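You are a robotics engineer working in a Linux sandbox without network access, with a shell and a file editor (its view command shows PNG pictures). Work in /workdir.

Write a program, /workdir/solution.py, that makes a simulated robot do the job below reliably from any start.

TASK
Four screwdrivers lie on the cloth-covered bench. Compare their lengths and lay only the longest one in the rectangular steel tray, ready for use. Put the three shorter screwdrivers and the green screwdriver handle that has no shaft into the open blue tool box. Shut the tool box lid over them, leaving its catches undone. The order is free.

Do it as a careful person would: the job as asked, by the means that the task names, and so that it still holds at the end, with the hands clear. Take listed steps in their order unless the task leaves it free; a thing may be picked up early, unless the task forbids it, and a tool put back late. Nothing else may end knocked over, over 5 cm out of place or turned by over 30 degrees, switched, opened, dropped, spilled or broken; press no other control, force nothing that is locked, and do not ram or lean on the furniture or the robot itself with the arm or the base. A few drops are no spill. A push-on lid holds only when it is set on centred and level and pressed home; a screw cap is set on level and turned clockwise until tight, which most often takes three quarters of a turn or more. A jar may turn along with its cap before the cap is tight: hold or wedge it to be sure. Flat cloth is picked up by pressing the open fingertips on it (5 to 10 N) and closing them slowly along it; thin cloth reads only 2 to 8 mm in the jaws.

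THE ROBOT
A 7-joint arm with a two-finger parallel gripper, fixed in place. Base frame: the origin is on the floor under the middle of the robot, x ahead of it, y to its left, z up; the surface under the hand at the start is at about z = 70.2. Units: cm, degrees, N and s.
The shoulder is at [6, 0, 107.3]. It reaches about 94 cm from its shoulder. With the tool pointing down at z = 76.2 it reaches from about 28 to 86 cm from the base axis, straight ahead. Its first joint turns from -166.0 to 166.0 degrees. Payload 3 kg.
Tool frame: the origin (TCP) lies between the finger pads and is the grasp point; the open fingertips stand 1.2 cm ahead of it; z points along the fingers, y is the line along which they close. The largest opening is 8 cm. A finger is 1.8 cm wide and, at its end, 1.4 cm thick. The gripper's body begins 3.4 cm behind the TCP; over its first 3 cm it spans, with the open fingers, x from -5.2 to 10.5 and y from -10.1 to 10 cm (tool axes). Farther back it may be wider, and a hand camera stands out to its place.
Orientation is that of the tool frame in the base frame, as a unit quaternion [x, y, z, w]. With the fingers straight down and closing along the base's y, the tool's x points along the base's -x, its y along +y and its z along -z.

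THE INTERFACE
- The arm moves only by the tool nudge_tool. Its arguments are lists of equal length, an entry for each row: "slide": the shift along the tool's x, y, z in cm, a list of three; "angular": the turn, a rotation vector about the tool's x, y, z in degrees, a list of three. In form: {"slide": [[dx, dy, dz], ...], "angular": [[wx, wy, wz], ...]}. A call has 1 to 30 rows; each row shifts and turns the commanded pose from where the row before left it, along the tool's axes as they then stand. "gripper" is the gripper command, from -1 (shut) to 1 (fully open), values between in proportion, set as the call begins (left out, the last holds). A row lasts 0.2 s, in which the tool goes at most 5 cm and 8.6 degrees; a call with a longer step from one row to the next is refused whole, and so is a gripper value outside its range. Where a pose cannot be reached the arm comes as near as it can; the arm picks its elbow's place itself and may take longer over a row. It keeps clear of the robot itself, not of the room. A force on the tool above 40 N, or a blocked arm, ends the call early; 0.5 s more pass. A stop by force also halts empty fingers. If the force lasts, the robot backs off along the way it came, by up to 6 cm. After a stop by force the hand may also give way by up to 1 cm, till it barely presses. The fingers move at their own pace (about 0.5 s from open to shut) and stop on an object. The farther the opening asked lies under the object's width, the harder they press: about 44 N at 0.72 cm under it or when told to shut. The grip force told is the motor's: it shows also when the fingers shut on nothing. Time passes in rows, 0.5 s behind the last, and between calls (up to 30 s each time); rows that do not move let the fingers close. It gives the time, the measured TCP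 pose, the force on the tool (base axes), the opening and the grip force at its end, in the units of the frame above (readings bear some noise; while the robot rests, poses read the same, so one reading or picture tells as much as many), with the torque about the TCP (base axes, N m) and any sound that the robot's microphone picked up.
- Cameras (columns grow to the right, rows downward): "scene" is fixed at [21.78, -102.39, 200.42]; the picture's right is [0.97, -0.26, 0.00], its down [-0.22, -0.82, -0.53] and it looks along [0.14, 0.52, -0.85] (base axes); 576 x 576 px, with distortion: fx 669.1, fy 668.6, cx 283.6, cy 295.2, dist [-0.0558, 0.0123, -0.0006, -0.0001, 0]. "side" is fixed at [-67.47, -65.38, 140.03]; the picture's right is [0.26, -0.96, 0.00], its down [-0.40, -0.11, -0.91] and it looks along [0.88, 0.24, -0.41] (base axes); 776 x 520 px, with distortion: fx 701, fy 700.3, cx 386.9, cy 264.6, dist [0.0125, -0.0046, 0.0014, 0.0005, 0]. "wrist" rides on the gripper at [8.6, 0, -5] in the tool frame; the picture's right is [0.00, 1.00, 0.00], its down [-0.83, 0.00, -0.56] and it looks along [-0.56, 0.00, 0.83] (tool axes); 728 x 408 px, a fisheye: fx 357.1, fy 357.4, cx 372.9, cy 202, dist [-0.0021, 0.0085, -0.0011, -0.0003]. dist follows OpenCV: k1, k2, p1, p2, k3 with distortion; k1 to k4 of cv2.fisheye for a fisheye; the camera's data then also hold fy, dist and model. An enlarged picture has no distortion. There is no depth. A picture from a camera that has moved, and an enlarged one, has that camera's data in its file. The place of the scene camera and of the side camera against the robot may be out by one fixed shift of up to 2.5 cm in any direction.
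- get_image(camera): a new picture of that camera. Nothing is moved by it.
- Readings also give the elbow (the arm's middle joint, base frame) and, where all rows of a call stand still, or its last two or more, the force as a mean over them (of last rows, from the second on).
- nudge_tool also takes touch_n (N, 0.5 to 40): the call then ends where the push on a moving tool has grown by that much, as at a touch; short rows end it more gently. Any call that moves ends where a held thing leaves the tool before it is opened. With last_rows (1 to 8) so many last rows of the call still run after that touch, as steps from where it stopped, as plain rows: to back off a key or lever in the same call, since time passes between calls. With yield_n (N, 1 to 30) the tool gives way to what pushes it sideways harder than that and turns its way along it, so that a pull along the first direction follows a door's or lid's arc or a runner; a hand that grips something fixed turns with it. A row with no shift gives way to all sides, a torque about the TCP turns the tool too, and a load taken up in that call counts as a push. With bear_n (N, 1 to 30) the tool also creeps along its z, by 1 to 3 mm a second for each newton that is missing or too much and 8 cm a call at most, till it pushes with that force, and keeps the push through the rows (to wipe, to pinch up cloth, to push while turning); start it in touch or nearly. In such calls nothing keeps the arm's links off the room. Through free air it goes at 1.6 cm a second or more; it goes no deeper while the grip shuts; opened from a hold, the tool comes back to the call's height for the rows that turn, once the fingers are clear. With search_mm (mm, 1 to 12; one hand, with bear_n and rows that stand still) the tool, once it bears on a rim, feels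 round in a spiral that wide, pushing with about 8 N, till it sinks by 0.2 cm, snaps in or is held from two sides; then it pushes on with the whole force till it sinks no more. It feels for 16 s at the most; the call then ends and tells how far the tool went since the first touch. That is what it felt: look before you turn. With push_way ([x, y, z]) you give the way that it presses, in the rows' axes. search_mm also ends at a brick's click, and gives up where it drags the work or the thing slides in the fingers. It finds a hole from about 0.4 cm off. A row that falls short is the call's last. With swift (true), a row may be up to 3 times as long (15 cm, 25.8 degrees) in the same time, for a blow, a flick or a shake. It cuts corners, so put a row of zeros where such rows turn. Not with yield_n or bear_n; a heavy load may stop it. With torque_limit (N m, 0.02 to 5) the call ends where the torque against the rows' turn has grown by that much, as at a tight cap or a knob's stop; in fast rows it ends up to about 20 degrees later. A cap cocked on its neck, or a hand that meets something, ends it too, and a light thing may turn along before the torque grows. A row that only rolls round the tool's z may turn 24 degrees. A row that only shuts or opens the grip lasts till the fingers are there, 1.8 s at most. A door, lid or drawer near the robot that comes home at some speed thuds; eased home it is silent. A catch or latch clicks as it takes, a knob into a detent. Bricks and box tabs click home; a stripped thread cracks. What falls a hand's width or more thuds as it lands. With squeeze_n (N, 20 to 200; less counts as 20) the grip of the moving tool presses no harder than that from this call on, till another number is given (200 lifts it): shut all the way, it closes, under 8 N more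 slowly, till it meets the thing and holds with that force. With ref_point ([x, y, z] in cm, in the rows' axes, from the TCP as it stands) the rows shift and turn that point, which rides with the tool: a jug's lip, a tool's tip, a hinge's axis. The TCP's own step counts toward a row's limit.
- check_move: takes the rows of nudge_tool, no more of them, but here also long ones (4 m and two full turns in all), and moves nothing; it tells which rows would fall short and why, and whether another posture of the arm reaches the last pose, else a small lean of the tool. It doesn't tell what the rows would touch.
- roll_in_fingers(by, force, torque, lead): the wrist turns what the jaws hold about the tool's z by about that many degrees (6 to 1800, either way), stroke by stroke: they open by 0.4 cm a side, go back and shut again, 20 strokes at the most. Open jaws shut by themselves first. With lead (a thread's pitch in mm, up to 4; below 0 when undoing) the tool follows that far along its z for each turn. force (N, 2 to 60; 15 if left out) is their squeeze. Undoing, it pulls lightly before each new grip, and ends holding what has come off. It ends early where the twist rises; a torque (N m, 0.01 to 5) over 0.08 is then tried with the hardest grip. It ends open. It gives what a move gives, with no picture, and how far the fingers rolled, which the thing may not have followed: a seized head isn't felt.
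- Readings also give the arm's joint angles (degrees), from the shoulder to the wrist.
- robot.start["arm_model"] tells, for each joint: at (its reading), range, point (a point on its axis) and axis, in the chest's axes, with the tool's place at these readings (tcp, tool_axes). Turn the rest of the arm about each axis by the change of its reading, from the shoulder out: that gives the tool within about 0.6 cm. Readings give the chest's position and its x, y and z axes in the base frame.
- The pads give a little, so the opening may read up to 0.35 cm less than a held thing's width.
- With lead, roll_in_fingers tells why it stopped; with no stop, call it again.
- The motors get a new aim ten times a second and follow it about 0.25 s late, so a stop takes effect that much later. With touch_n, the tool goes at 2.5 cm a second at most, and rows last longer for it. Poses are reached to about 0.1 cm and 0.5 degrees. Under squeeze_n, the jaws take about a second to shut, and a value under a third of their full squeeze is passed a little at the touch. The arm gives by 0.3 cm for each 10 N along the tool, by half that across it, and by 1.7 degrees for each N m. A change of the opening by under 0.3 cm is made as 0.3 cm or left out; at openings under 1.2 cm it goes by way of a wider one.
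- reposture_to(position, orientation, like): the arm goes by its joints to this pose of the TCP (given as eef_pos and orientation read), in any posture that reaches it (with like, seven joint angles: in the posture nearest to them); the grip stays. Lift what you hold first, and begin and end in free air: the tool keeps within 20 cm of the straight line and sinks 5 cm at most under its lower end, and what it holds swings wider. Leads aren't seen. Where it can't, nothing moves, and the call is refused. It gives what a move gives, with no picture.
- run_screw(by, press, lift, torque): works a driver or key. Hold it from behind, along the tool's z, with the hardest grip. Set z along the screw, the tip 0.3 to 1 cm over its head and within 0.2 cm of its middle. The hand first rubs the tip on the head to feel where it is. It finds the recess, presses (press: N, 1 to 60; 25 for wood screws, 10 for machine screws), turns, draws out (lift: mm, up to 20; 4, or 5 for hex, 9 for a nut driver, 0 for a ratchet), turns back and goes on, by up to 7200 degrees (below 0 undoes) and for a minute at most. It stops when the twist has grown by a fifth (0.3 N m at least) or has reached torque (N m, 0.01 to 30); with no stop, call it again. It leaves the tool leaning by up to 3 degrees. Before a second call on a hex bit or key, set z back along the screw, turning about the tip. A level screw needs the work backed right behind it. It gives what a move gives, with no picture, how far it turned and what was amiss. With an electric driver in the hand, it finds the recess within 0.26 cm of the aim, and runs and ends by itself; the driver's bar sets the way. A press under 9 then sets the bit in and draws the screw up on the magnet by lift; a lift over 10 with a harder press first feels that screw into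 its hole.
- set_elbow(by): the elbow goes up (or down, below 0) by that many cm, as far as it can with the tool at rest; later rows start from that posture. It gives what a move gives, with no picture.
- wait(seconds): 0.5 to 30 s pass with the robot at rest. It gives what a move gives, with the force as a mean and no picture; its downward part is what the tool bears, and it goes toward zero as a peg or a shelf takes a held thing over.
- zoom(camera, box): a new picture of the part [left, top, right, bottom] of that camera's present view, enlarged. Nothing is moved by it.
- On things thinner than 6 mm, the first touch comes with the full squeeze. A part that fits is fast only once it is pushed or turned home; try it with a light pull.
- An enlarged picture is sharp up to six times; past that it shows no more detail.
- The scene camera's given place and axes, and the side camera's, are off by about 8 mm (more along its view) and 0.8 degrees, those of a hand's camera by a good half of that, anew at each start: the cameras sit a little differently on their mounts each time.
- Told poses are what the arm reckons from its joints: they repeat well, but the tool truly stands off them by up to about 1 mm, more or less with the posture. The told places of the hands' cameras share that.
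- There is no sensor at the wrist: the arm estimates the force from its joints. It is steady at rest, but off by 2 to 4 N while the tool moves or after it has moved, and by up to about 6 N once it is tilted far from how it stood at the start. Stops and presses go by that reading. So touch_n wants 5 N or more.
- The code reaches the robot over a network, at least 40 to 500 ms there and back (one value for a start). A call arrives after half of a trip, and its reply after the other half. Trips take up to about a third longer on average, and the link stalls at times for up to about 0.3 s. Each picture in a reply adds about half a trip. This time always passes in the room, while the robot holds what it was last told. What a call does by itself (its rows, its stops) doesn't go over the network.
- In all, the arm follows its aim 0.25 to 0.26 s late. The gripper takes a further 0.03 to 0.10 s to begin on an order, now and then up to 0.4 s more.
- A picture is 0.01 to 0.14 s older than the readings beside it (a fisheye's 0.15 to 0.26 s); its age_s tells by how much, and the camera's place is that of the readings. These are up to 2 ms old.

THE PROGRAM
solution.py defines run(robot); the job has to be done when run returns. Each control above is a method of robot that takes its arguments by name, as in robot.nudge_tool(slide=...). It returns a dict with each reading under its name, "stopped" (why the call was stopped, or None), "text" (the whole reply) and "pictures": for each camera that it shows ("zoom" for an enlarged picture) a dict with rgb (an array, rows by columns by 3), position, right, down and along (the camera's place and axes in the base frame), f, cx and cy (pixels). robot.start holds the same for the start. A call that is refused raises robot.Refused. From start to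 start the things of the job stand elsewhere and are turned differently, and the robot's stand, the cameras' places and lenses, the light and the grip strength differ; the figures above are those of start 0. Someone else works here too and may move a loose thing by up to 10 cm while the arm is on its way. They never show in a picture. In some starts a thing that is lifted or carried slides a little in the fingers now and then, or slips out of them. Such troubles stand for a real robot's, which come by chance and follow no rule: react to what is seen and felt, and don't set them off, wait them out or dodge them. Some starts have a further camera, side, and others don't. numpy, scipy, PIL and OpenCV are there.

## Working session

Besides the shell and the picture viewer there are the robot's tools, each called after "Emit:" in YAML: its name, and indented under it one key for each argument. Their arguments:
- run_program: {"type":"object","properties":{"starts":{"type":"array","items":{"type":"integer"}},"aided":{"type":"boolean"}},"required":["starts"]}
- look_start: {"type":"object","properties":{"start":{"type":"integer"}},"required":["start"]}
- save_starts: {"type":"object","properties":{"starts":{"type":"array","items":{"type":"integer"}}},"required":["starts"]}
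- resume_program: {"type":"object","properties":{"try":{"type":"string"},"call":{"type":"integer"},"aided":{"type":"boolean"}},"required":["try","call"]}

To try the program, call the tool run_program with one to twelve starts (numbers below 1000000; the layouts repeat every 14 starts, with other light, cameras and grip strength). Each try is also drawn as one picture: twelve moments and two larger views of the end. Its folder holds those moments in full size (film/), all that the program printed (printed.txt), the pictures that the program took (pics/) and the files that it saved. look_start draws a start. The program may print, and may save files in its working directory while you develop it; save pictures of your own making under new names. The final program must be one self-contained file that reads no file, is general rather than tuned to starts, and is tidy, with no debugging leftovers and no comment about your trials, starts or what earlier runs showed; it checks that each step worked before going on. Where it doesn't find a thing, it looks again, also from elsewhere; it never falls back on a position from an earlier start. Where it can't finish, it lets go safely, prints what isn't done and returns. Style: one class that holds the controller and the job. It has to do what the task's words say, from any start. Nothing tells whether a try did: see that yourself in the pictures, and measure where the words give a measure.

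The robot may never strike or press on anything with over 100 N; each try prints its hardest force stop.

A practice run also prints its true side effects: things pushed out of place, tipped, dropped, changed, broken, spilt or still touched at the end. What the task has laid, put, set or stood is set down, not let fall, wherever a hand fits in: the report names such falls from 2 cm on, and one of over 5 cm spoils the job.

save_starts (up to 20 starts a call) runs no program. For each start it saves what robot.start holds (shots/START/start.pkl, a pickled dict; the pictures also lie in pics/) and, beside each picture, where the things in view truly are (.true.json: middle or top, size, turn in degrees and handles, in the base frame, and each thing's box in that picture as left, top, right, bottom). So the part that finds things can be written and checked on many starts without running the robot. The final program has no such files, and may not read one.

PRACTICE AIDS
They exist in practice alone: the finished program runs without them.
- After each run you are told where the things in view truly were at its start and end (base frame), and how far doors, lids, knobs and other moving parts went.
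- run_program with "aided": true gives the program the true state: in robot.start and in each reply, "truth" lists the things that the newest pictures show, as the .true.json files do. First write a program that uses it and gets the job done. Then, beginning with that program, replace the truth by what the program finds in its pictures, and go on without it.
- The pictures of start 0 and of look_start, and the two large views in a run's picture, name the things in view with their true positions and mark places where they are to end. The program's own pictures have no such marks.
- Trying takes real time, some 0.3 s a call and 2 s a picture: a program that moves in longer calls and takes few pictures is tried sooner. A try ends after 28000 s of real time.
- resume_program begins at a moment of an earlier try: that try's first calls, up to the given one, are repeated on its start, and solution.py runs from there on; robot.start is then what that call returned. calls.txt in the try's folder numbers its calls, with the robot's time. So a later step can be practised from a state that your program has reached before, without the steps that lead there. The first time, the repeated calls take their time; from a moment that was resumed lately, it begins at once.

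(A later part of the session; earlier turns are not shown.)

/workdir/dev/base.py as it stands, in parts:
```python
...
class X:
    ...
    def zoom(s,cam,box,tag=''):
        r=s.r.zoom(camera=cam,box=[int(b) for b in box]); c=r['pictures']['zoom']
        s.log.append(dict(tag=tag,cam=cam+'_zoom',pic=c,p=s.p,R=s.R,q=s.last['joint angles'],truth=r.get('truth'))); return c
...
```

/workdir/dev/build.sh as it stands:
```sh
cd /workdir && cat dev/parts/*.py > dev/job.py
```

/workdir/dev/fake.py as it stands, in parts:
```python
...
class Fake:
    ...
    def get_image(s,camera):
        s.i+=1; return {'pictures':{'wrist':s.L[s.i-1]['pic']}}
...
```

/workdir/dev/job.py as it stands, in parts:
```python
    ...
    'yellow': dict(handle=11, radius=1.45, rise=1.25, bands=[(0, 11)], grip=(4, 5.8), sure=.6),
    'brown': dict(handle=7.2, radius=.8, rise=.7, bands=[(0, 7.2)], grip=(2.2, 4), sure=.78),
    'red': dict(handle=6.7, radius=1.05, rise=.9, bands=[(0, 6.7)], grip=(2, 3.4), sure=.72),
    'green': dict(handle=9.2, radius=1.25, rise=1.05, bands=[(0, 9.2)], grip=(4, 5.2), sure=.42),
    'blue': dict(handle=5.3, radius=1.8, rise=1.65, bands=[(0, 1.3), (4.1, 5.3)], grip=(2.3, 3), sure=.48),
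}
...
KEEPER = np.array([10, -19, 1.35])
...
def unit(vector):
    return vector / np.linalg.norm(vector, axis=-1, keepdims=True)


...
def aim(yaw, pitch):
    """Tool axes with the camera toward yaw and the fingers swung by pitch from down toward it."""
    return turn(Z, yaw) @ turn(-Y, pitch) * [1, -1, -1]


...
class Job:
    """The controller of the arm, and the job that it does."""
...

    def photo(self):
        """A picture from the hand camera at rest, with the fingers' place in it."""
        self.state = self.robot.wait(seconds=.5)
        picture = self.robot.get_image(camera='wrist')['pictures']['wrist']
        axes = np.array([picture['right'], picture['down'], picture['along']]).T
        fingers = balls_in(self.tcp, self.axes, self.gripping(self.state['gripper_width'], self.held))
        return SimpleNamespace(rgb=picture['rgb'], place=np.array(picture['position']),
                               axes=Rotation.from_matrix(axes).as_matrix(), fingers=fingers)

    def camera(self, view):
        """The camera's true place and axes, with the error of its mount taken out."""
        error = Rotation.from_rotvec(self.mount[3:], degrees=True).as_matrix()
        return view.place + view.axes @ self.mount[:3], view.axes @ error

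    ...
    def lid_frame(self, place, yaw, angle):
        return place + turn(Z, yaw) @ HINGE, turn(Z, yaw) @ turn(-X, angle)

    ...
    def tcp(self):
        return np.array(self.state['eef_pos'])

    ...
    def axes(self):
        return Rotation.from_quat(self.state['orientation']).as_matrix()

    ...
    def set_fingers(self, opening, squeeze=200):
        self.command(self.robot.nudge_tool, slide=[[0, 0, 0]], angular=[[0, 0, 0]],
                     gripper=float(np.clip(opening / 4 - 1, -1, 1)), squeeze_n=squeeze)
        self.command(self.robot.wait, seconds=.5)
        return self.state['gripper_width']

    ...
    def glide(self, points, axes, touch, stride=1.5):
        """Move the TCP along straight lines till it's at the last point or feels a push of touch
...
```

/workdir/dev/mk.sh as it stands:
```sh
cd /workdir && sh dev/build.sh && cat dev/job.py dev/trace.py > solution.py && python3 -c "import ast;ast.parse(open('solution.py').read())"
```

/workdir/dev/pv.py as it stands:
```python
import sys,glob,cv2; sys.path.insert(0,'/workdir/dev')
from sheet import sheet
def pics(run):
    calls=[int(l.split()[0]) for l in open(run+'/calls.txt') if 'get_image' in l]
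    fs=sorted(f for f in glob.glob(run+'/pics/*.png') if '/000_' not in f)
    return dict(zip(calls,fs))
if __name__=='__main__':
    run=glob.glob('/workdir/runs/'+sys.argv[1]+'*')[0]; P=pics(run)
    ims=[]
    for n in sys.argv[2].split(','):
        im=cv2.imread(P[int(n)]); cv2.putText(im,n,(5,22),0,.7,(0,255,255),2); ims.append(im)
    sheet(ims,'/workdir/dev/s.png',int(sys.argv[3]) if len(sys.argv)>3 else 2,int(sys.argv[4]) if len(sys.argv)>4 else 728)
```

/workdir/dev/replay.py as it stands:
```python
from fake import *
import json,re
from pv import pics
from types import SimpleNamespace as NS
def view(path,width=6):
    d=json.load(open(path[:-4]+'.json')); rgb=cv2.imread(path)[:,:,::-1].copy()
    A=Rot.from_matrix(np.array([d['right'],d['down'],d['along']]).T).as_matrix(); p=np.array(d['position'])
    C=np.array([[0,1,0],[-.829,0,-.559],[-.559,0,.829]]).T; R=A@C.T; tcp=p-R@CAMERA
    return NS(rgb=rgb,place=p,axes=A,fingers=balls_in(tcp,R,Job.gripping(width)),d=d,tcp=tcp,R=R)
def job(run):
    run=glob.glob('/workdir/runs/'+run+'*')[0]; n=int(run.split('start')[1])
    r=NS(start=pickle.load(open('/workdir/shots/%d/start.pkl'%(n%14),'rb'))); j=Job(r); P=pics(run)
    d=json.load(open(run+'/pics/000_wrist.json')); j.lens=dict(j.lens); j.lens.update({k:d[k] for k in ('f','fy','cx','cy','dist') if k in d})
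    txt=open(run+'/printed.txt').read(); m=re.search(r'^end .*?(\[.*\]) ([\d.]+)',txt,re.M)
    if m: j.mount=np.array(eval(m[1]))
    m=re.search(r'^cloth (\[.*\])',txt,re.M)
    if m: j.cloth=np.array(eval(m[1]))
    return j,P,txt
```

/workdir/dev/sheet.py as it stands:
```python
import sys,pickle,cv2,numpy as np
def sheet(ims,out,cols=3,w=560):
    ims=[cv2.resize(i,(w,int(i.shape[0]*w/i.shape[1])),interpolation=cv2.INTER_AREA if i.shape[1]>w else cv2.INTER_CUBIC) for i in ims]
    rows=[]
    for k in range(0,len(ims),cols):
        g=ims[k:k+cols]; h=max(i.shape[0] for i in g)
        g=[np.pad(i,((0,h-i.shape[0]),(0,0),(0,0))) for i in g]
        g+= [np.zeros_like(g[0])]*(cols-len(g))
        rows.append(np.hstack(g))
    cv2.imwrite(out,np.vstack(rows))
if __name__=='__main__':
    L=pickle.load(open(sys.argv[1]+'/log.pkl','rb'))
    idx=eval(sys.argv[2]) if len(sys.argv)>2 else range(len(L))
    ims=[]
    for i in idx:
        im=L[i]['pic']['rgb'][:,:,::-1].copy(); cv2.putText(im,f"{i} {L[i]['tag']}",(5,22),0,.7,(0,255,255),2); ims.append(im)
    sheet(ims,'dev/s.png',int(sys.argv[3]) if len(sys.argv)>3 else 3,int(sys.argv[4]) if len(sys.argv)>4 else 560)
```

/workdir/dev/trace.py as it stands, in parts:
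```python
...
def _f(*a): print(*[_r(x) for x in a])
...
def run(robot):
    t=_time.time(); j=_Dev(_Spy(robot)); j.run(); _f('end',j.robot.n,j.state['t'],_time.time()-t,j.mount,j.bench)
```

View /workdir/dev/s.png

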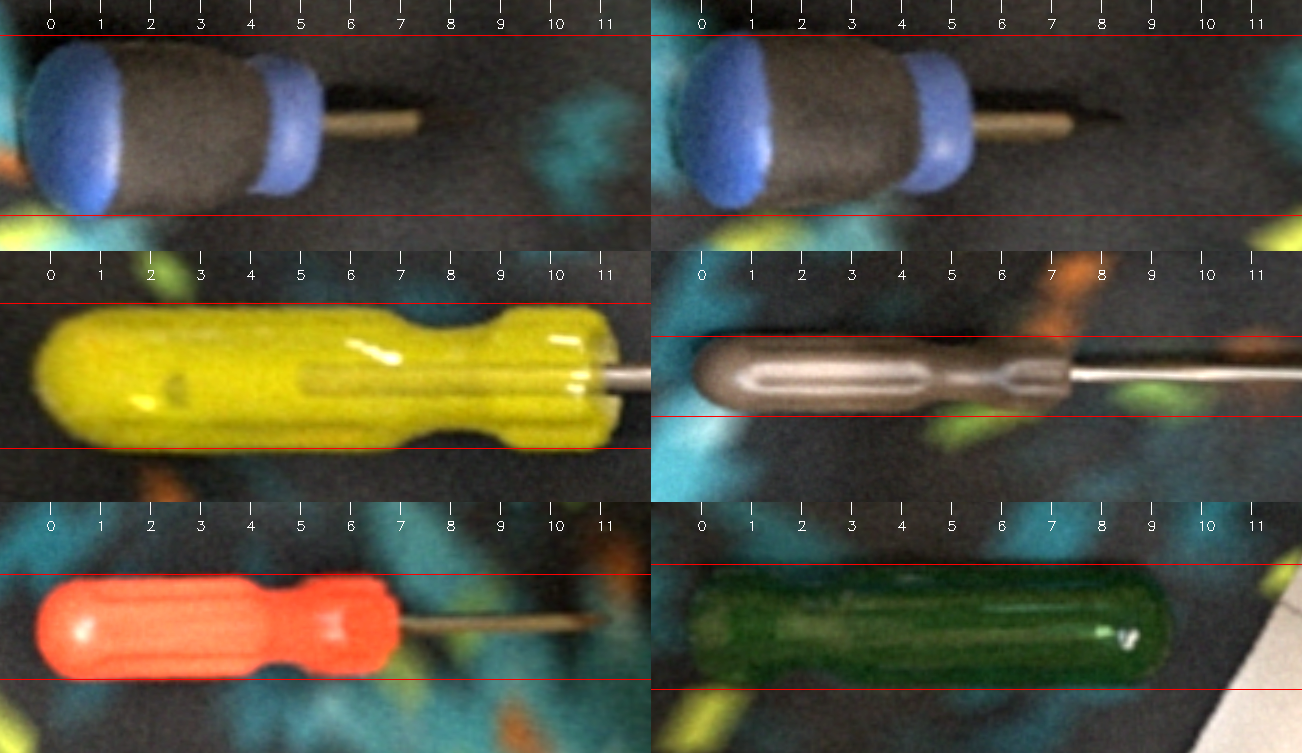

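```bash
cd /workdir && cat > dev/ed.py <<'E'
def sub(path,a,b):
    path='/workdir/dev/parts/'+[f for f in __import__('os').listdir('/workdir/dev/parts') if f.startswith(str(path))][0] if isinstance(path,int) else path
    s=open(path).read(); assert s.count(a)==1,(path,a,s.count(a)); open(path,'w').write(s.replace(a,b))
E
python3 - <<'E'
import sys; sys.path.insert(0,'/workdir/dev')
from ed import sub
sub(1,"grip=(2.3, 3)","grip=(1.5, 2)"); sub(1,"grip=(2.2, 4)","grip=(2.2, 3.6)"); sub(1,"grip=(2, 3.4)","grip=(2, 3)")
sub('dev/trace.py',"_f('end',","_f('cloth',j.cloth); _f('end',")
E
sh dev/build.sh; sed -n 200,216p runs/010_start57/calls.txt
cat dev/job.py > solution.py; cat >> solution.py <<'E'
def run(robot):
    j=Job(robot); j.box.place=np.array([83.97,-4.06,70.2]); j.box.yaw=269.91; j.box.lid=92.88
    def tell(tag):
        T={t['name']:t for t in j.state.get('truth') or []}
        print(tag,np.round(j.tcp,2),j.state['gripper_width'],j.state['grip_force'],j.state['force'],j.state['wrist_torque'],T.get('tool box lid',{}).get('now'),T.get('tool box',{}).get('centre'),j.state['stopped'])
    share=np.linspace(0,1,30); angles=92.88*(1-share); pitch=-39+28*share
    hinge,lid=j.lid_frame(j.box.place,j.box.yaw,angles); axes=aim(180,pitch); tcp=hinge+lid@KEEPER-.7*axes[...,2]
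    print(tcp[0]); j.photo(); tell('at'); j.set_fingers(0,20); tell('shut'); j.photo()
    for k in range(1,30,4):
        j.glide(tcp[k:k+4],axes[k:k+4],15); tell('%d %.1f'%(k,angles[min(k+3,29)])); j.photo()
        robot.zoom(camera='scene',box=[180,40,400,260])
E
sed -i 's/    def photo(self):/    def photo(self):/' solution.py; python3 - <<'E'
import json
print(open('/workdir/runs/010_start57/pics/000_scene.json').read())
E
```

```text
200 441.9 s reposture_to
201 443.1 s wait
202 443.3 s get_image
203 445.0 s reposture_to
204 446.2 s wait
205 446.4 s get_image
206 454.5 s nudge_tool
207 455.7 s wait
208 458.4 s reposture_to
209 460.0 s reposture_to
210 463.5 s nudge_tool
211 465.4 s nudge_tool
212 466.6 s wait
213 476.1 s nudge_tool
214 477.5 s nudge_tool
215 478.7 s wait
216 481.8 s nudge_tool
{"position": [22.91, -82.29, 168.26], "right": [0.939, -0.3438, 0.0], "down": [-0.2945, -0.8044, -0.5159], "along": [0.1774, 0.4845, -0.8566], "f": 480.2, "cx": 283.6, "cy": 295.2, "fy": 479.8, "dist": [-0.0558, 0.0123, -0.0006, -0.0001, 0], "model": "radial", "age_s": 0.066}
```

```bash
cd /workdir && sed -i "/robot.zoom(camera='scene'/d" solution.py
```

```text
(no output)
```

Emit:
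resume_program:
  try: "010_start57"
  call: 210
  aided: true

```text
start 57: the program crashed; ended at 464 s after 0 calls; force stops 0; side effects: none; picture: runs/011_start57/film.png
truly, at the start (base frame, cm): large screwdriver middle [30.2, -40.2, 71.5], turned -129.0 degrees; tool tray top [62.2, -39.6, 70.6], turned 167.0 degrees; thin screwdriver middle [43.9, -42.2, 70.9], turned -81.0 degrees; toolbox top [84.0, -4.0, 70.6], turned -90.0 degrees; short screwdriver middle [51.9, -20.3, 71.1], turned -42.0 degrees; stubby screwdriver middle [35.8, -72.5, 71.8], turned -87.0 degrees; screwdriver handle middle [29.0, -58.7, 71.3], turned 1.0 degrees; tool box lid middle [97.7, -4.0, 88.8], turned to 92.6 degrees (shut 0.0, open 105.0); spray bottle trigger middle [56.8, 10.8, 92.7], turned to -0.0 degrees (shut 0.0, open 20.0); kitchen scale tare button middle [65.1, 35.0, 89.9], slid to -0.0 (shut 0.0, open 0.2); spray bottle middle [60.0, 9.0, 83.7], turned -30.0 degrees
truly, at the end (base frame, cm): large screwdriver middle [62.3, -39.8, 71.9], turned -36.0 degrees; tool tray top [62.2, -39.6, 70.6], turned 167.0 degrees; thin screwdriver middle [83.6, 1.7, 71.3], turned -7.0 degrees; toolbox top [84.0, -4.0, 70.6], turned -90.0 degrees; short screwdriver middle [82.8, -4.3, 71.5], turned 13.0 degrees; stubby screwdriver middle [85.8, -13.9, 72.2], turned 24.0 degrees; screwdriver handle middle [81.1, -9.1, 71.7], turned 0.0 degrees; tool box lid middle [97.7, -4.0, 88.8], turned to 92.7 degrees (shut 0.0, open 105.0); cloth bag middle [91.8, -37.3, 82.4]; tool box middle [83.9, -4.0, 75.0], turned -90.0 degrees; tool box right catch middle [72.5, -14.0, 76.7], turned to 80.0 degrees (shut 0.0, open 80.0); tool box left catch middle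 [72.5, 6.0, 76.7], turned to 80.0 degrees (shut 0.0, open 80.0); cable lock middle [86.4, -52.6, 95.1], turned -98.0 degrees; steel tumbler middle [64.0, -15.0, 75.2], turned -90.0 degrees; steel plate middle [68.5, -5.5, 70.4], turned -87.0 degrees
truly, parts that move: tool box lid turns from 0 (shut) to 105 (open) degrees: 92.6 at the start, 92.6 to 92.7 on the way, 92.7 at the end; spray bottle trigger turns from 0 (shut) to 20 (open) degrees: -0 at the start, -0 to -0 on the way, -0 at the end; kitchen scale tare button slides from 0 (shut) to 2 (open) mm: -0 at the start, -0 to -0 on the way, -0 at the end; tool box left catch turns from 0 (shut) to 80 (open) degrees: 80 at the start, 80 to 80 on the way, 80 at the end; tool box right catch turns from 0 (shut) to 80 (open) degrees: 80 at the start, 80 to 80 on the way, 80 at the end
Traceback (most recent call last):
  File "solution.py", line 1079, in run
    j=Job(robot); j.box.place=np.array([83.97,-4.06,70.2]); j.box.yaw=269.91; j.box.lid=92.88
  File "solution.py", line 131, in __init__
    self.lens = robot.start['pictures']['wrist']
                ~~~~~~~~~~~~~~~~~~~~~~~^^^^^^^^^
KeyError: 'wrist'
```

```bash
cd /workdir && sed -i "s/^    j=Job(robot); j.box.place/    robot.start['pictures']=robot.get_image(camera='wrist')['pictures']; j=Job(robot); j.box.place/" solution.py
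```

```text
(no output)
```

Emit:
resume_program:
  try: "010_start57"
  call: 210
  aided: true

```text
start 57: the program ran to its end; ended at 502 s after 31 calls; force stops 0; side effects: none; picture: runs/012_start57/film.png
truly, at the start (base frame, cm): large screwdriver middle [30.2, -40.2, 71.5], turned -129.0 degrees; tool tray top [62.2, -39.6, 70.6], turned 167.0 degrees; thin screwdriver middle [43.9, -42.2, 70.9], turned -81.0 degrees; toolbox top [84.0, -4.0, 70.6], turned -90.0 degrees; short screwdriver middle [51.9, -20.3, 71.1], turned -42.0 degrees; stubby screwdriver middle [35.8, -72.5, 71.8], turned -87.0 degrees; screwdriver handle middle [29.0, -58.7, 71.3], turned 1.0 degrees; tool box lid middle [97.7, -4.0, 88.8], turned to 92.6 degrees (shut 0.0, open 105.0); spray bottle trigger middle [56.8, 10.8, 92.7], turned to -0.0 degrees (shut 0.0, open 20.0); kitchen scale tare button middle [65.1, 35.0, 89.9], slid to -0.0 (shut 0.0, open 0.2); spray bottle middle [60.0, 9.0, 83.7], turned -30.0 degrees
truly, at the end (base frame, cm): large screwdriver middle [62.3, -39.8, 71.9], turned -36.0 degrees; tool tray top [62.2, -39.6, 70.6], turned 167.0 degrees; tool box lid middle [83.9, -4.6, 83.8], turned to -0.0 degrees (shut 0.0, open 105.0); tool box right catch middle [72.9, -14.8, 76.7], turned to 80.0 degrees (shut 0.0, open 80.0); steel tumbler middle [64.0, -15.0, 75.2], turned -90.0 degrees; steel plate middle [68.5, -5.5, 70.4], turned -87.0 degrees; tool box middle [84.1, -4.5, 75.0], turned -89.0 degrees; tool box left catch middle [72.4, 5.2, 76.7], turned to 80.0 degrees (shut 0.0, open 80.0); grease tin middle [58.0, -5.0, 71.6], turned -80.0 degrees; spray bottle middle [60.0, 9.0, 83.7], turned -30.0 degrees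; cloth bag middle [91.8, -37.3, 82.4]; steel tray middle [62.2, -39.6, 71.6], turned 167.0 degrees; spray bottle trigger middle [56.8, 10.8, 92.7], turned to -0.0 degrees (shut 0.0, open 20.0); grease brush middle [45.0, -3.0, 70.8], turned -78.0 degrees; spanner middle [34.0, -13.0, 70.6], turned -10.0 degrees; cable lock middle [86.4, -52.6, 95.1], turned -98.0 degrees
truly, parts that move: tool box lid turns from 0 (shut) to 105 (open) degrees: 92.6 at the start, -0 to 92.7 on the way, -0 at the end; spray bottle trigger turns from 0 (shut) to 20 (open) degrees: -0 at the start, -0 to -0 on the way, -0 at the end; kitchen scale tare button slides from 0 (shut) to 2 (open) mm: -0 at the start, -0 to -0 on the way, -0 at the end; tool box right catch turns from 0 (shut) to 80 (open) degrees: 80 at the start, 80 to 80 on the way, 80 at the end; tool box left catch turns from 0 (shut) to 80 (open) degrees: 80 at the start, 80 to 80 on the way, 80 at the end
[ 94.91669064 -14.07789935  99.05217452]
at [ 94.98 -14.22  98.96] 5.61 0.1 [2.5, 2.0, -0.4] [-0.13, 0.02, -0.37] 92.7 [83.9, -4.0, 75.0] None
shut [ 95.   -14.07  98.98] 3.6 17.4 [3.4, 4.3, -0.7] [-0.12, 0.19, -0.61] 92.7 [83.9, -4.1, 75.0] None
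1 80.1 [ 90.73 -14.18  98.9 ] 3.6 22.6 [3.8, 1.8, -5.6] [0.07, -0.02, -0.17] 79.8 [83.9, -4.2, 75.0] None
5 67.3 [ 86.64 -14.08  98.34] 3.6 22.6 [3.6, -0.4, -0.1] [-0.42, 0.1, -0.44] 71.1 [82.9, -4.0, 75.0] None
9 54.4 [ 82.71 -13.93  96.61] 3.6 22.9 [2.6, 5.6, 0.9] [-0.6, 0.13, -0.16] 57.6 [82.9, -4.0, 75.0] None
13 41.6 [ 79.43 -13.8   94.56] 3.6 20.6 [-5.5, 6.0, 10.1] [-0.33, -0.29, -0.36] 45.2 [82.8, -4.0, 75.0] None
17 28.8 [ 76.75 -14.36  90.1 ] 0.0 33.3 [-2.4, 1.4, -1.6] [-0.17, 0.21, -0.07] 14.7 [84.1, -4.5, 75.0] stopped in row 5: the held thing left the tool; the commanded pose is now the measured one
21 16.0 [ 75.   -13.97  86.75] 0.0 33.6 [2.3, 0.8, -1.8] [-0.05, 0.15, 0.07] -0.0 [84.1, -4.5, 75.0] None
25 3.2 [ 74.   -14.    82.63] 0.0 32.5 [0.9, 0.2, -0.2] [-0.04, -0.06, -0.22] -0.0 [84.1, -4.5, 75.0] None
29 0.0 [ 73.99 -14.15  81.67] 0.0 33.6 [0.8, 0.5, -1.1] [-0.05, 0.0, -0.12] -0.0 [84.1, -4.5, 75.0] None
```

```bash
cd /workdir && python3 - <<'E'
import glob,cv2,sys; sys.path.insert(0,'dev')
from sheet import sheet
fs=sorted(glob.glob('runs/012_start57/pics/*wrist.png')); print(fs)
sheet([cv2.convertScaleAbs(cv2.imread(f)[150:408,200:550],alpha=1.5) for f in fs[-10:-1]],'dev/s.png',3,520)
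E
```

```text
['runs/012_start57/pics/248_wrist.png', 'runs/012_start57/pics/250_wrist.png', 'runs/012_start57/pics/254_wrist.png', 'runs/012_start57/pics/257_wrist.png', 'runs/012_start57/pics/260_wrist.png', 'runs/012_start57/pics/263_wrist.png', 'runs/012_start57/pics/267_wrist.png', 'runs/012_start57/pics/270_wrist.png', 'runs/012_start57/pics/273_wrist.png', 'runs/012_start57/pics/276_wrist.png', 'runs/012_start57/pics/279_wrist.png']
```

View /workdir/dev/s.png

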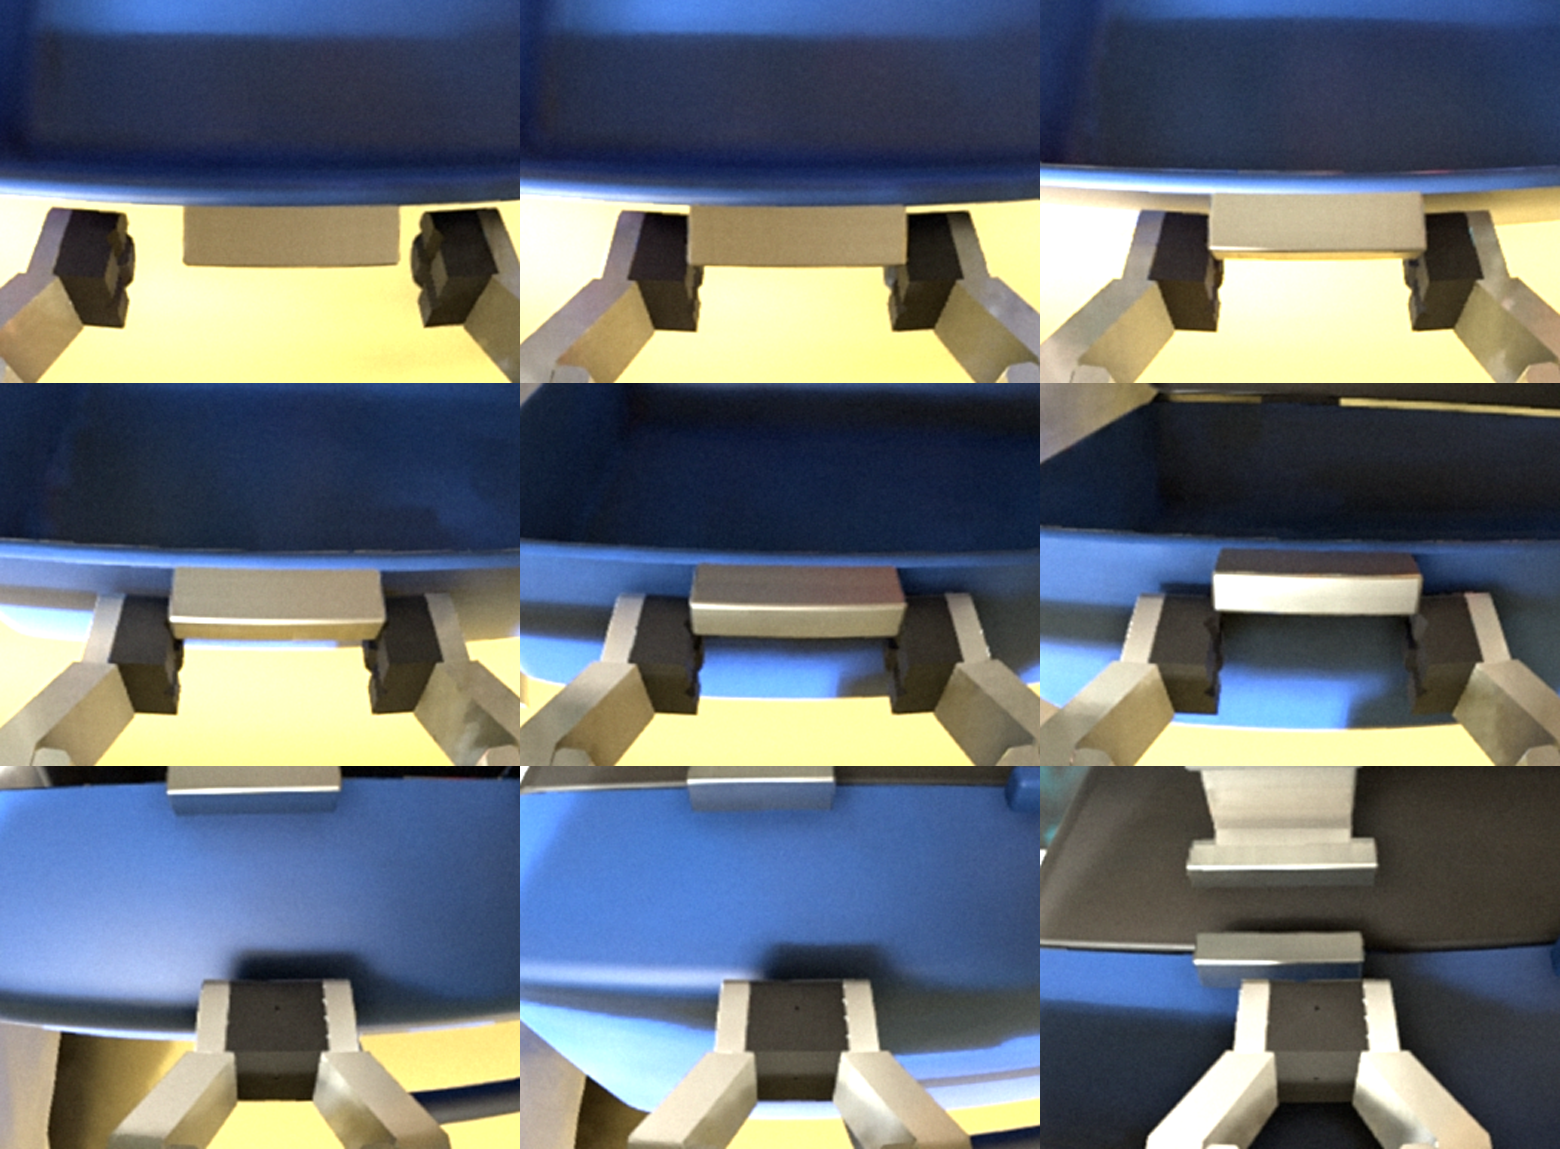

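```bash
cd /workdir && cat > dev/t_keeper.py <<'E'
from replay import *
j,P,txt=job('010_start57')
fs=sorted(glob.glob('/workdir/runs/012_start57/pics/*wrist.png'))
def proj(v,pts):
    place,axes=j.camera(v); r=unit((pts-place)@axes); o=np.hypot(r[:,0],r[:,1]); a=np.arctan2(o,r[:,2]); k=j.lens['dist']
    b=a*np.polyval([k[3],k[2],k[1],k[0],1],a*a); return r[:,:2]*(b/o)[:,None]*[j.lens['f'],j.lens['fy']]+[j.lens['cx'],j.lens['cy']]
y0,y1,z0,z1=eval(sys.argv[1])
ims=[]
for i,box,yaw,a in ((2,[84,-4.04],270,92.7),(4,[83,-4.0],270,71.1),(6,[82.9,-4.0],270,45.2),(8,[84.17,-4.5],271,0),(9,[84.17,-4.5],271,0),(10,[84.17,-4.5],271,0)):
    v=view(fs[i]); im=cv2.resize(cv2.convertScaleAbs(v.rgb[:,:,::-1],alpha=1.4),None,fx=3,fy=3,interpolation=cv2.INTER_CUBIC)
    h,L=j.lid_frame(np.array([*box,70.2]),yaw,a)
    def line(p,q,c): 
        u=proj(v,np.linspace(p,q,8)); cv2.polylines(im,[np.int32(u*3+1)],False,c,1)
    for y in (y0,y1):
        for z in (z0,z1): line(h+L@[8.2,y,z],h+L@[11.8,y,z],(0,0,255))
    line(h+L@[5,-17.9,0],h+L@[15,-17.9,0],(0,255,0))
    for x in (-.9,.9): line(v.tcp+v.R@[x,-3,1.2],v.tcp+v.R@[x,3,1.2],(0,255,255))
    c=proj(v,(h+L@[10,-18.5,1])[None])[0]*3; r=int(np.clip(c[1]-200,0,1224-400)); ims.append(im[r:r+400,780:1480])
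sheet(ims,'dev/s.png',2,700)
E
python3 dev/t_keeper.py "-17.9,-19.4,1.0,1.7"
```

```text
(no output)
```

View /workdir/dev/s.png

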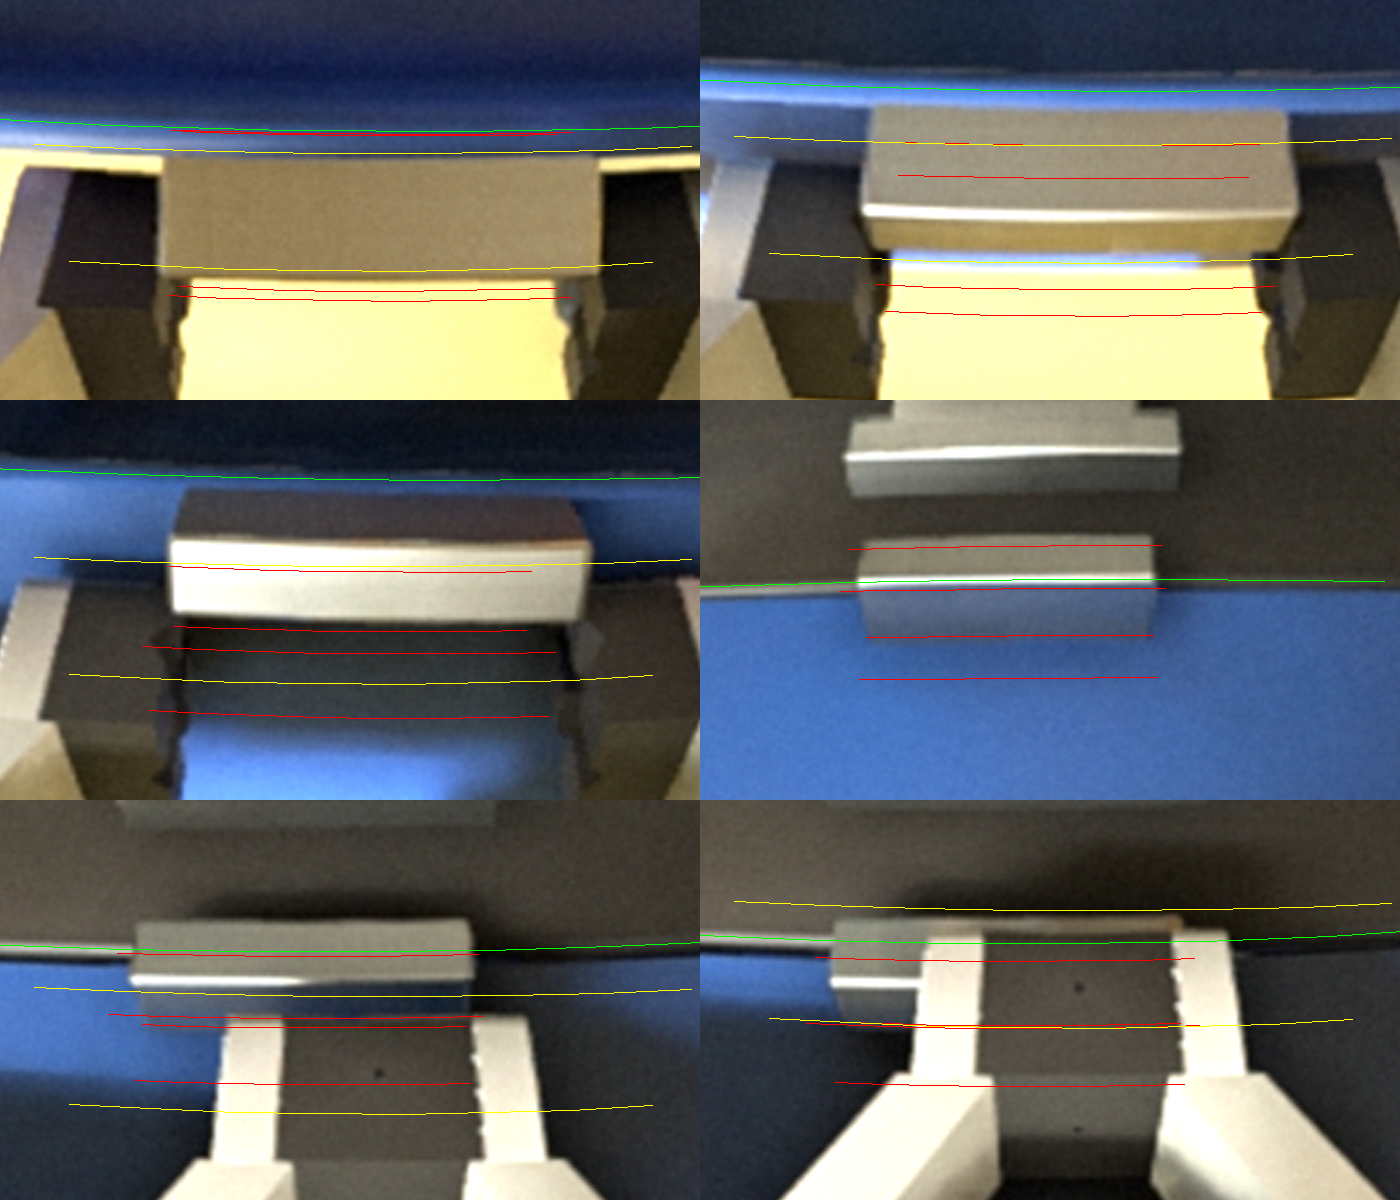

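```bash
cd /workdir && sed -i 's/c=proj(v,(h+L@\[10,-18.5,1\])\[None\])\[0\]\*3/c=proj(v,(h+L@[10,-18.5,1])[None])[0]*3/' dev/t_keeper.py && python3 dev/t_keeper.py "-17.9,-19.15,0.45,1.15"
```

```text
(no output)
```

View /workdir/dev/s.png

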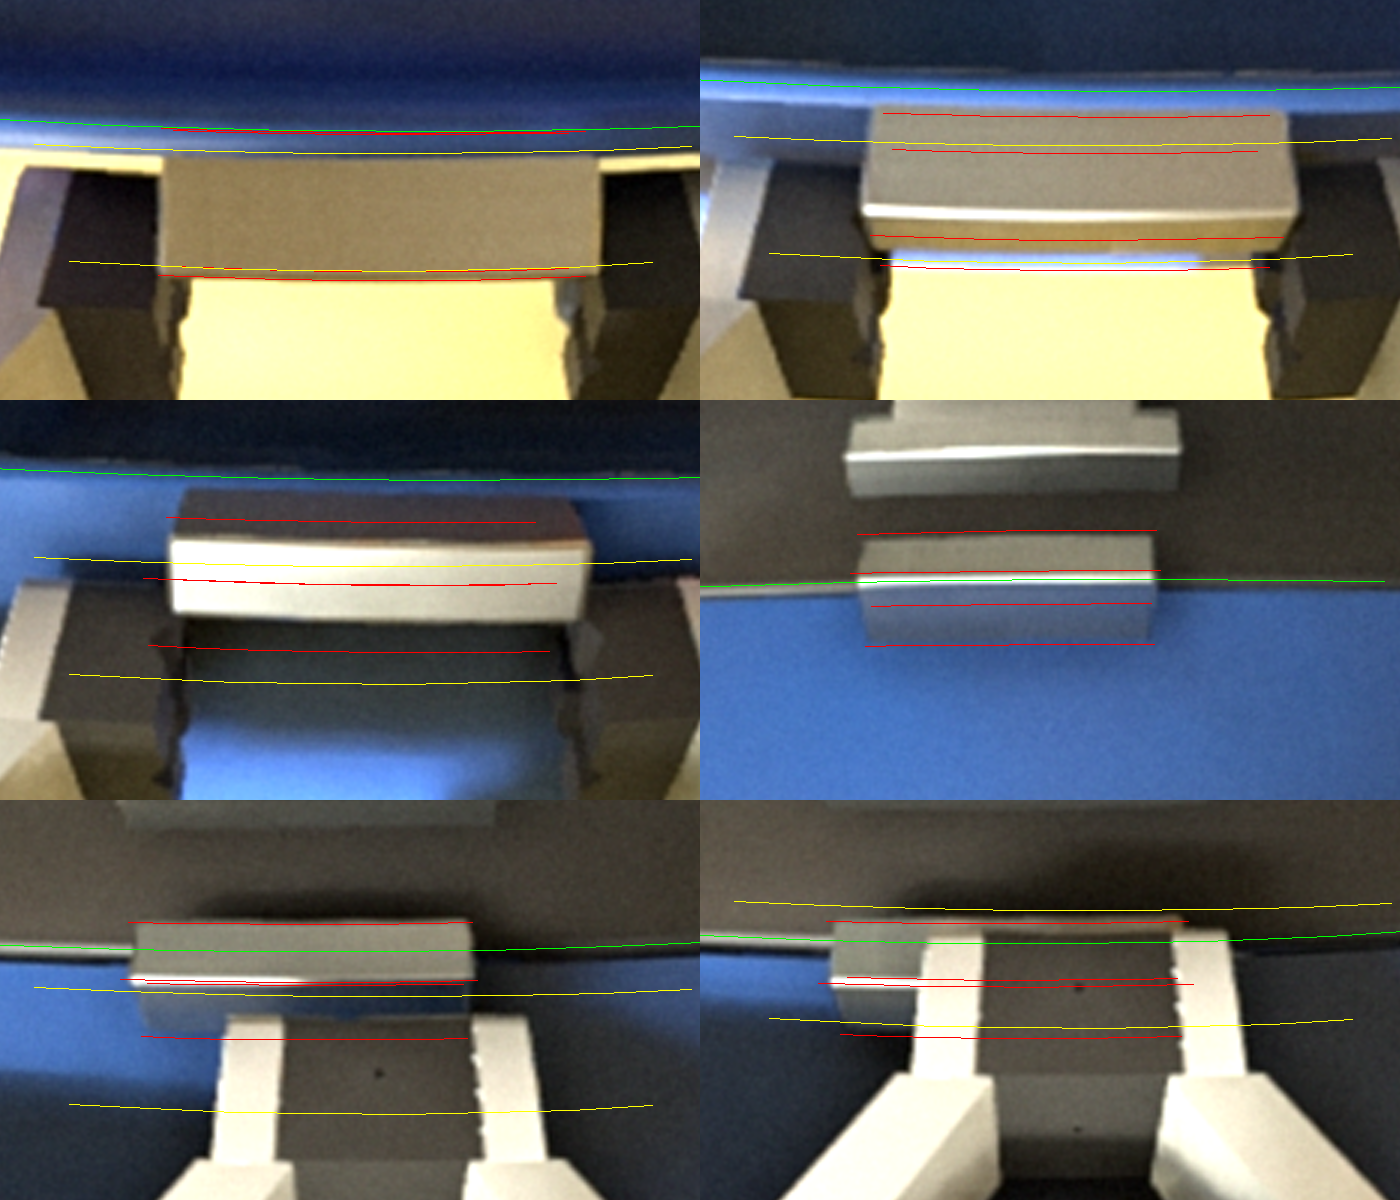

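```bash
cd /workdir && cat > dev/lidtest.py <<'E'
def run(robot):
    robot.start['pictures']=robot.get_image(camera='wrist')['pictures']; j=Job(robot); j.box.place=np.array([83.97,-4.06,70.2]); j.box.yaw=269.91; j.box.lid=92.88
    def tell(tag):
        T={t['name']:t for t in j.state.get('truth') or []}
        print(tag,np.round(j.tcp,2),j.state['gripper_width'],j.state['grip_force'],j.state['force'],T.get('tool box lid',{}).get('now'),T.get('tool box',{}).get('centre'),j.state['stopped'])
    share=np.linspace(0,1,30); angles=92.88*(1-share); pitch=P0+(P1-P0)*share
    hinge,lid=j.lid_frame(j.box.place,j.box.yaw,angles); axes=aim(180,pitch); tcp=hinge+lid@K-D*axes[...,2]
    j.glide(tcp[:1],axes[:1],9); tell('at'); j.set_fingers(W,20); tell('shut'); j.photo()
    for k in range(1,30,6):
        j.glide(tcp[k:k+6],axes[k:k+6],15); tell('%d %.1f'%(k,angles[min(k+5,29)])); j.photo()
    j.set_fingers(5.6); tell('open')
E
cat > dev/lt.sh <<'E'
cd /workdir; cat dev/job.py > solution.py; echo "$1" >> solution.py; cat dev/lidtest.py >> solution.py
E
sh dev/lt.sh "K=np.array([10,-18.85,.55]);D=.65;P0=-39;P1=-20;W=0"
```

```text
(no output)
```

Emit:
resume_program:
  try: "010_start57"
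  call: 209
  aided: true

```text
start 57: the program ran to its end; ended at 493 s after 23 calls; force stops 0; side effects: toolbox lid is still touched; picture: runs/013_start57/film.png
truly, at the start (base frame, cm): large screwdriver middle [30.2, -40.2, 71.5], turned -129.0 degrees; tool tray top [62.2, -39.6, 70.6], turned 167.0 degrees; thin screwdriver middle [43.9, -42.2, 70.9], turned -81.0 degrees; toolbox top [84.0, -4.0, 70.6], turned -90.0 degrees; short screwdriver middle [51.9, -20.3, 71.1], turned -42.0 degrees; stubby screwdriver middle [35.8, -72.5, 71.8], turned -87.0 degrees; screwdriver handle middle [29.0, -58.7, 71.3], turned 1.0 degrees; tool box lid middle [97.7, -4.0, 88.8], turned to 92.6 degrees (shut 0.0, open 105.0); spray bottle trigger middle [56.8, 10.8, 92.7], turned to -0.0 degrees (shut 0.0, open 20.0); kitchen scale tare button middle [65.1, 35.0, 89.9], slid to -0.0 (shut 0.0, open 0.2); spray bottle middle [60.0, 9.0, 83.7], turned -30.0 degrees
truly, at the end (base frame, cm): large screwdriver middle [62.3, -39.8, 71.9], turned -36.0 degrees; tool tray top [62.2, -39.6, 70.6], turned 167.0 degrees; thin screwdriver middle [83.6, 1.5, 71.3], turned -6.0 degrees; short screwdriver middle [82.9, -4.5, 71.5], turned 14.0 degrees; stubby screwdriver middle [86.1, -14.0, 72.2], turned 25.0 degrees; screwdriver handle middle [81.4, -9.3, 71.7], turned 1.0 degrees; tool box lid middle [83.9, -4.2, 83.8], turned to -0.0 degrees (shut 0.0, open 105.0); tool box right catch middle [72.8, -14.4, 76.7], turned to 80.0 degrees (shut 0.0, open 80.0); steel tumbler middle [64.0, -15.0, 75.2], turned -90.0 degrees; steel plate middle [68.5, -5.5, 70.4], turned -87.0 degrees; tool box middle [84.1, -4.2, 75.0], turned -89.0 degrees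; tool box left catch middle [72.5, 5.6, 76.7], turned to 80.0 degrees (shut 0.0, open 80.0); grease tin middle [58.0, -5.0, 71.6], turned -80.0 degrees; spray bottle middle [60.0, 9.0, 83.7], turned -30.0 degrees; cloth bag middle [91.8, -37.3, 82.4]; steel tray middle [62.2, -39.6, 71.6], turned 167.0 degrees
truly, parts that move: tool box lid turns from 0 (shut) to 105 (open) degrees: 92.6 at the start, -0 to 92.7 on the way, -0 at the end; spray bottle trigger turns from 0 (shut) to 20 (open) degrees: -0 at the start, -0 to -0 on the way, -0 at the end; kitchen scale tare button slides from 0 (shut) to 2 (open) mm: -0 at the start, -0 to -0 on the way, -0 at the end; tool box left catch turns from 0 (shut) to 80 (open) degrees: 80 at the start, 80 to 80 on the way, 80 at the end; tool box right catch turns from 0 (shut) to 80 (open) degrees: 80 at the start, 80 to 80 on the way, 80 at the end
at [ 94.1  -14.02  99.08] 5.61 0.1 [3.4, 1.5, 3.4] 92.6 [83.9, -4.0, 75.0] None
shut [ 94.12 -13.99  99.07] 3.6 17.7 [3.5, 3.0, 2.4] 92.7 [83.9, -4.0, 75.0] None
1 73.7 [ 87.87 -14.01  98.41] 3.6 18.1 [0.9, 4.7, 5.3] 73.2 [83.9, -4.0, 75.0] None
7 54.4 [ 82.25 -14.02  95.71] 3.6 18.0 [-0.4, 5.5, 2.9] 53.8 [83.9, -4.1, 75.0] None
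13 35.2 [ 77.68 -14.15  91.47] 3.6 17.5 [2.5, 3.2, -0.1] 34.6 [83.8, -4.2, 75.0] None
19 16.0 [ 74.73 -14.26  85.91] 3.57 16.7 [-3.9, 0.6, 0.2] 14.5 [83.8, -4.2, 75.0] None
25 0.0 [ 74.58 -14.11  84.96] 2.01 0.0 [1.8, 2.4, -0.5] -0.0 [84.1, -4.2, 75.0] stopped in row 2: the held thing left the tool; the commanded pose is now the measured one
open [ 74.58 -14.14  84.86] 5.64 0.0 [1.1, 1.8, 0.3] -0.0 [84.1, -4.2, 75.0] None
```

```bash
cd /workdir && cat > dev/lv.py <<'E'
import glob,cv2,sys; sys.path.insert(0,'dev')
from sheet import sheet
fs=sorted(glob.glob(sorted(glob.glob('runs/*'))[-1]+'/pics/*wrist.png'))
sheet([cv2.convertScaleAbs(cv2.imread(f)[220:380,270:480],alpha=1.5) for f in fs[-6:]],'dev/s.png',3,420)
E
python3 dev/lv.py; sh dev/lt.sh "K=np.array([10,-19.05,.45]);D=.55;P0=-39;P1=-20;W=0"
```

```text
(no output)
```

View /workdir/dev/s.png

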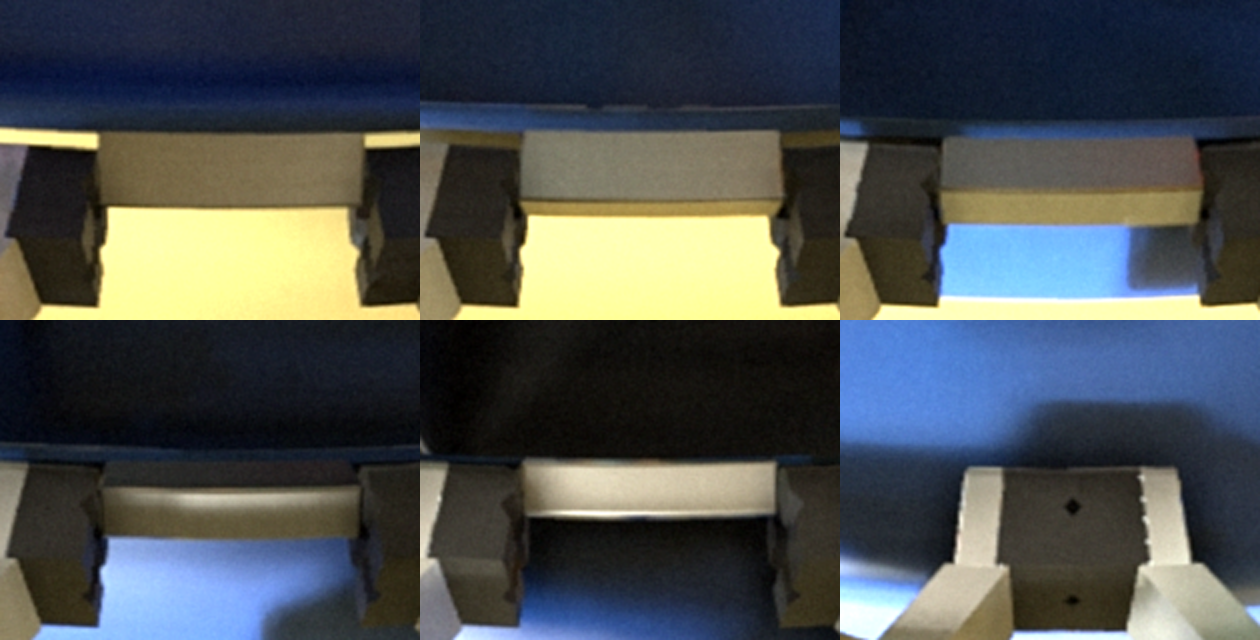

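Emit:
resume_program:
  try: "010_start57"
  call: 209
  aided: true

```text
start 57: the program ran to its end; ended at 493 s after 23 calls; force stops 0; side effects: toolbox lid is still touched; picture: runs/014_start57/film.png
truly, at the start (base frame, cm): large screwdriver middle [30.2, -40.2, 71.5], turned -129.0 degrees; tool tray top [62.2, -39.6, 70.6], turned 167.0 degrees; thin screwdriver middle [43.9, -42.2, 70.9], turned -81.0 degrees; toolbox top [84.0, -4.0, 70.6], turned -90.0 degrees; short screwdriver middle [51.9, -20.3, 71.1], turned -42.0 degrees; stubby screwdriver middle [35.8, -72.5, 71.8], turned -87.0 degrees; screwdriver handle middle [29.0, -58.7, 71.3], turned 1.0 degrees; tool box lid middle [97.7, -4.0, 88.8], turned to 92.6 degrees (shut 0.0, open 105.0); spray bottle trigger middle [56.8, 10.8, 92.7], turned to -0.0 degrees (shut 0.0, open 20.0); kitchen scale tare button middle [65.1, 35.0, 89.9], slid to -0.0 (shut 0.0, open 0.2); spray bottle middle [60.0, 9.0, 83.7], turned -30.0 degrees
truly, at the end (base frame, cm): large screwdriver middle [62.3, -39.8, 71.9], turned -36.0 degrees; tool tray top [62.2, -39.6, 70.6], turned 167.0 degrees; tool box lid middle [83.8, -4.2, 83.8], turned to -0.0 degrees (shut 0.0, open 105.0); tool box right catch middle [72.7, -14.3, 76.7], turned to 80.0 degrees (shut 0.0, open 80.0); steel tumbler middle [64.0, -15.0, 75.2], turned -90.0 degrees; tool box middle [84.0, -4.2, 75.0], turned -90.0 degrees; steel plate middle [68.5, -5.5, 70.4], turned -87.0 degrees; tool box left catch middle [72.5, 5.7, 76.7], turned to 80.0 degrees (shut 0.0, open 80.0); grease tin middle [58.0, -5.0, 71.6], turned -80.0 degrees; spray bottle middle [60.0, 9.0, 83.7], turned -30.0 degrees; cloth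 bag middle [91.8, -37.3, 82.4]; spray bottle trigger middle [56.8, 10.8, 92.7], turned to -0.0 degrees (shut 0.0, open 20.0); steel tray middle [62.2, -39.6, 71.6], turned 167.0 degrees; grease brush middle [45.0, -3.0, 70.8], turned -78.0 degrees; cable lock middle [86.4, -52.6, 95.1], turned -98.0 degrees; spanner middle [34.0, -13.0, 70.6], turned -10.0 degrees
truly, parts that move: tool box lid turns from 0 (shut) to 105 (open) degrees: 92.6 at the start, -0 to 92.7 on the way, -0 at the end; spray bottle trigger turns from 0 (shut) to 20 (open) degrees: -0 at the start, -0 to -0 on the way, -0 at the end; kitchen scale tare button slides from 0 (shut) to 2 (open) mm: -0 at the start, -0 to -0 on the way, -0 at the end; tool box right catch turns from 0 (shut) to 80 (open) degrees: 80 at the start, 80 to 80 on the way, 80 at the end; tool box left catch turns from 0 (shut) to 80 (open) degrees: 80 at the start, 80 to 80 on the way, 80 at the end
at [ 94.11 -14.1   99.08] 5.61 0.1 [2.6, 2.0, 2.0] 92.6 [83.9, -4.0, 75.0] None
shut [ 94.13 -14.03  99.06] 3.6 17.8 [3.3, 3.6, 1.7] 92.7 [83.9, -4.1, 75.0] None
1 73.7 [ 87.79 -14.05  98.4 ] 3.6 17.9 [2.0, 3.4, 2.9] 72.9 [83.9, -4.1, 75.0] None
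7 54.4 [ 82.07 -14.04  95.65] 3.6 18.4 [2.4, 4.1, -0.2] 53.2 [83.9, -4.1, 75.0] None
13 35.2 [ 77.52 -14.14  91.39] 3.6 22.8 [3.4, 4.0, -1.7] 34.2 [83.8, -4.2, 75.0] None
19 16.0 [ 74.65 -14.14  86.  ] 2.65 0.1 [0.0, 0.9, -0.9] -0.0 [84.0, -4.2, 75.0] stopped in row 6: the held thing left the tool; the commanded pose is now the measured one
25 0.0 [ 74.58 -14.14  85.91] 0.0 14.3 [1.0, 1.7, -0.7] -0.0 [84.0, -4.2, 75.0] stopped in row 2: the force on the tool changed by as much as was asked; the commanded pose now lies on the row's line, as far along as the tool got
open [ 74.61 -14.07  85.9 ] 5.64 0.0 [1.7, 0.9, 1.1] -0.0 [84.0, -4.2, 75.0] None
```

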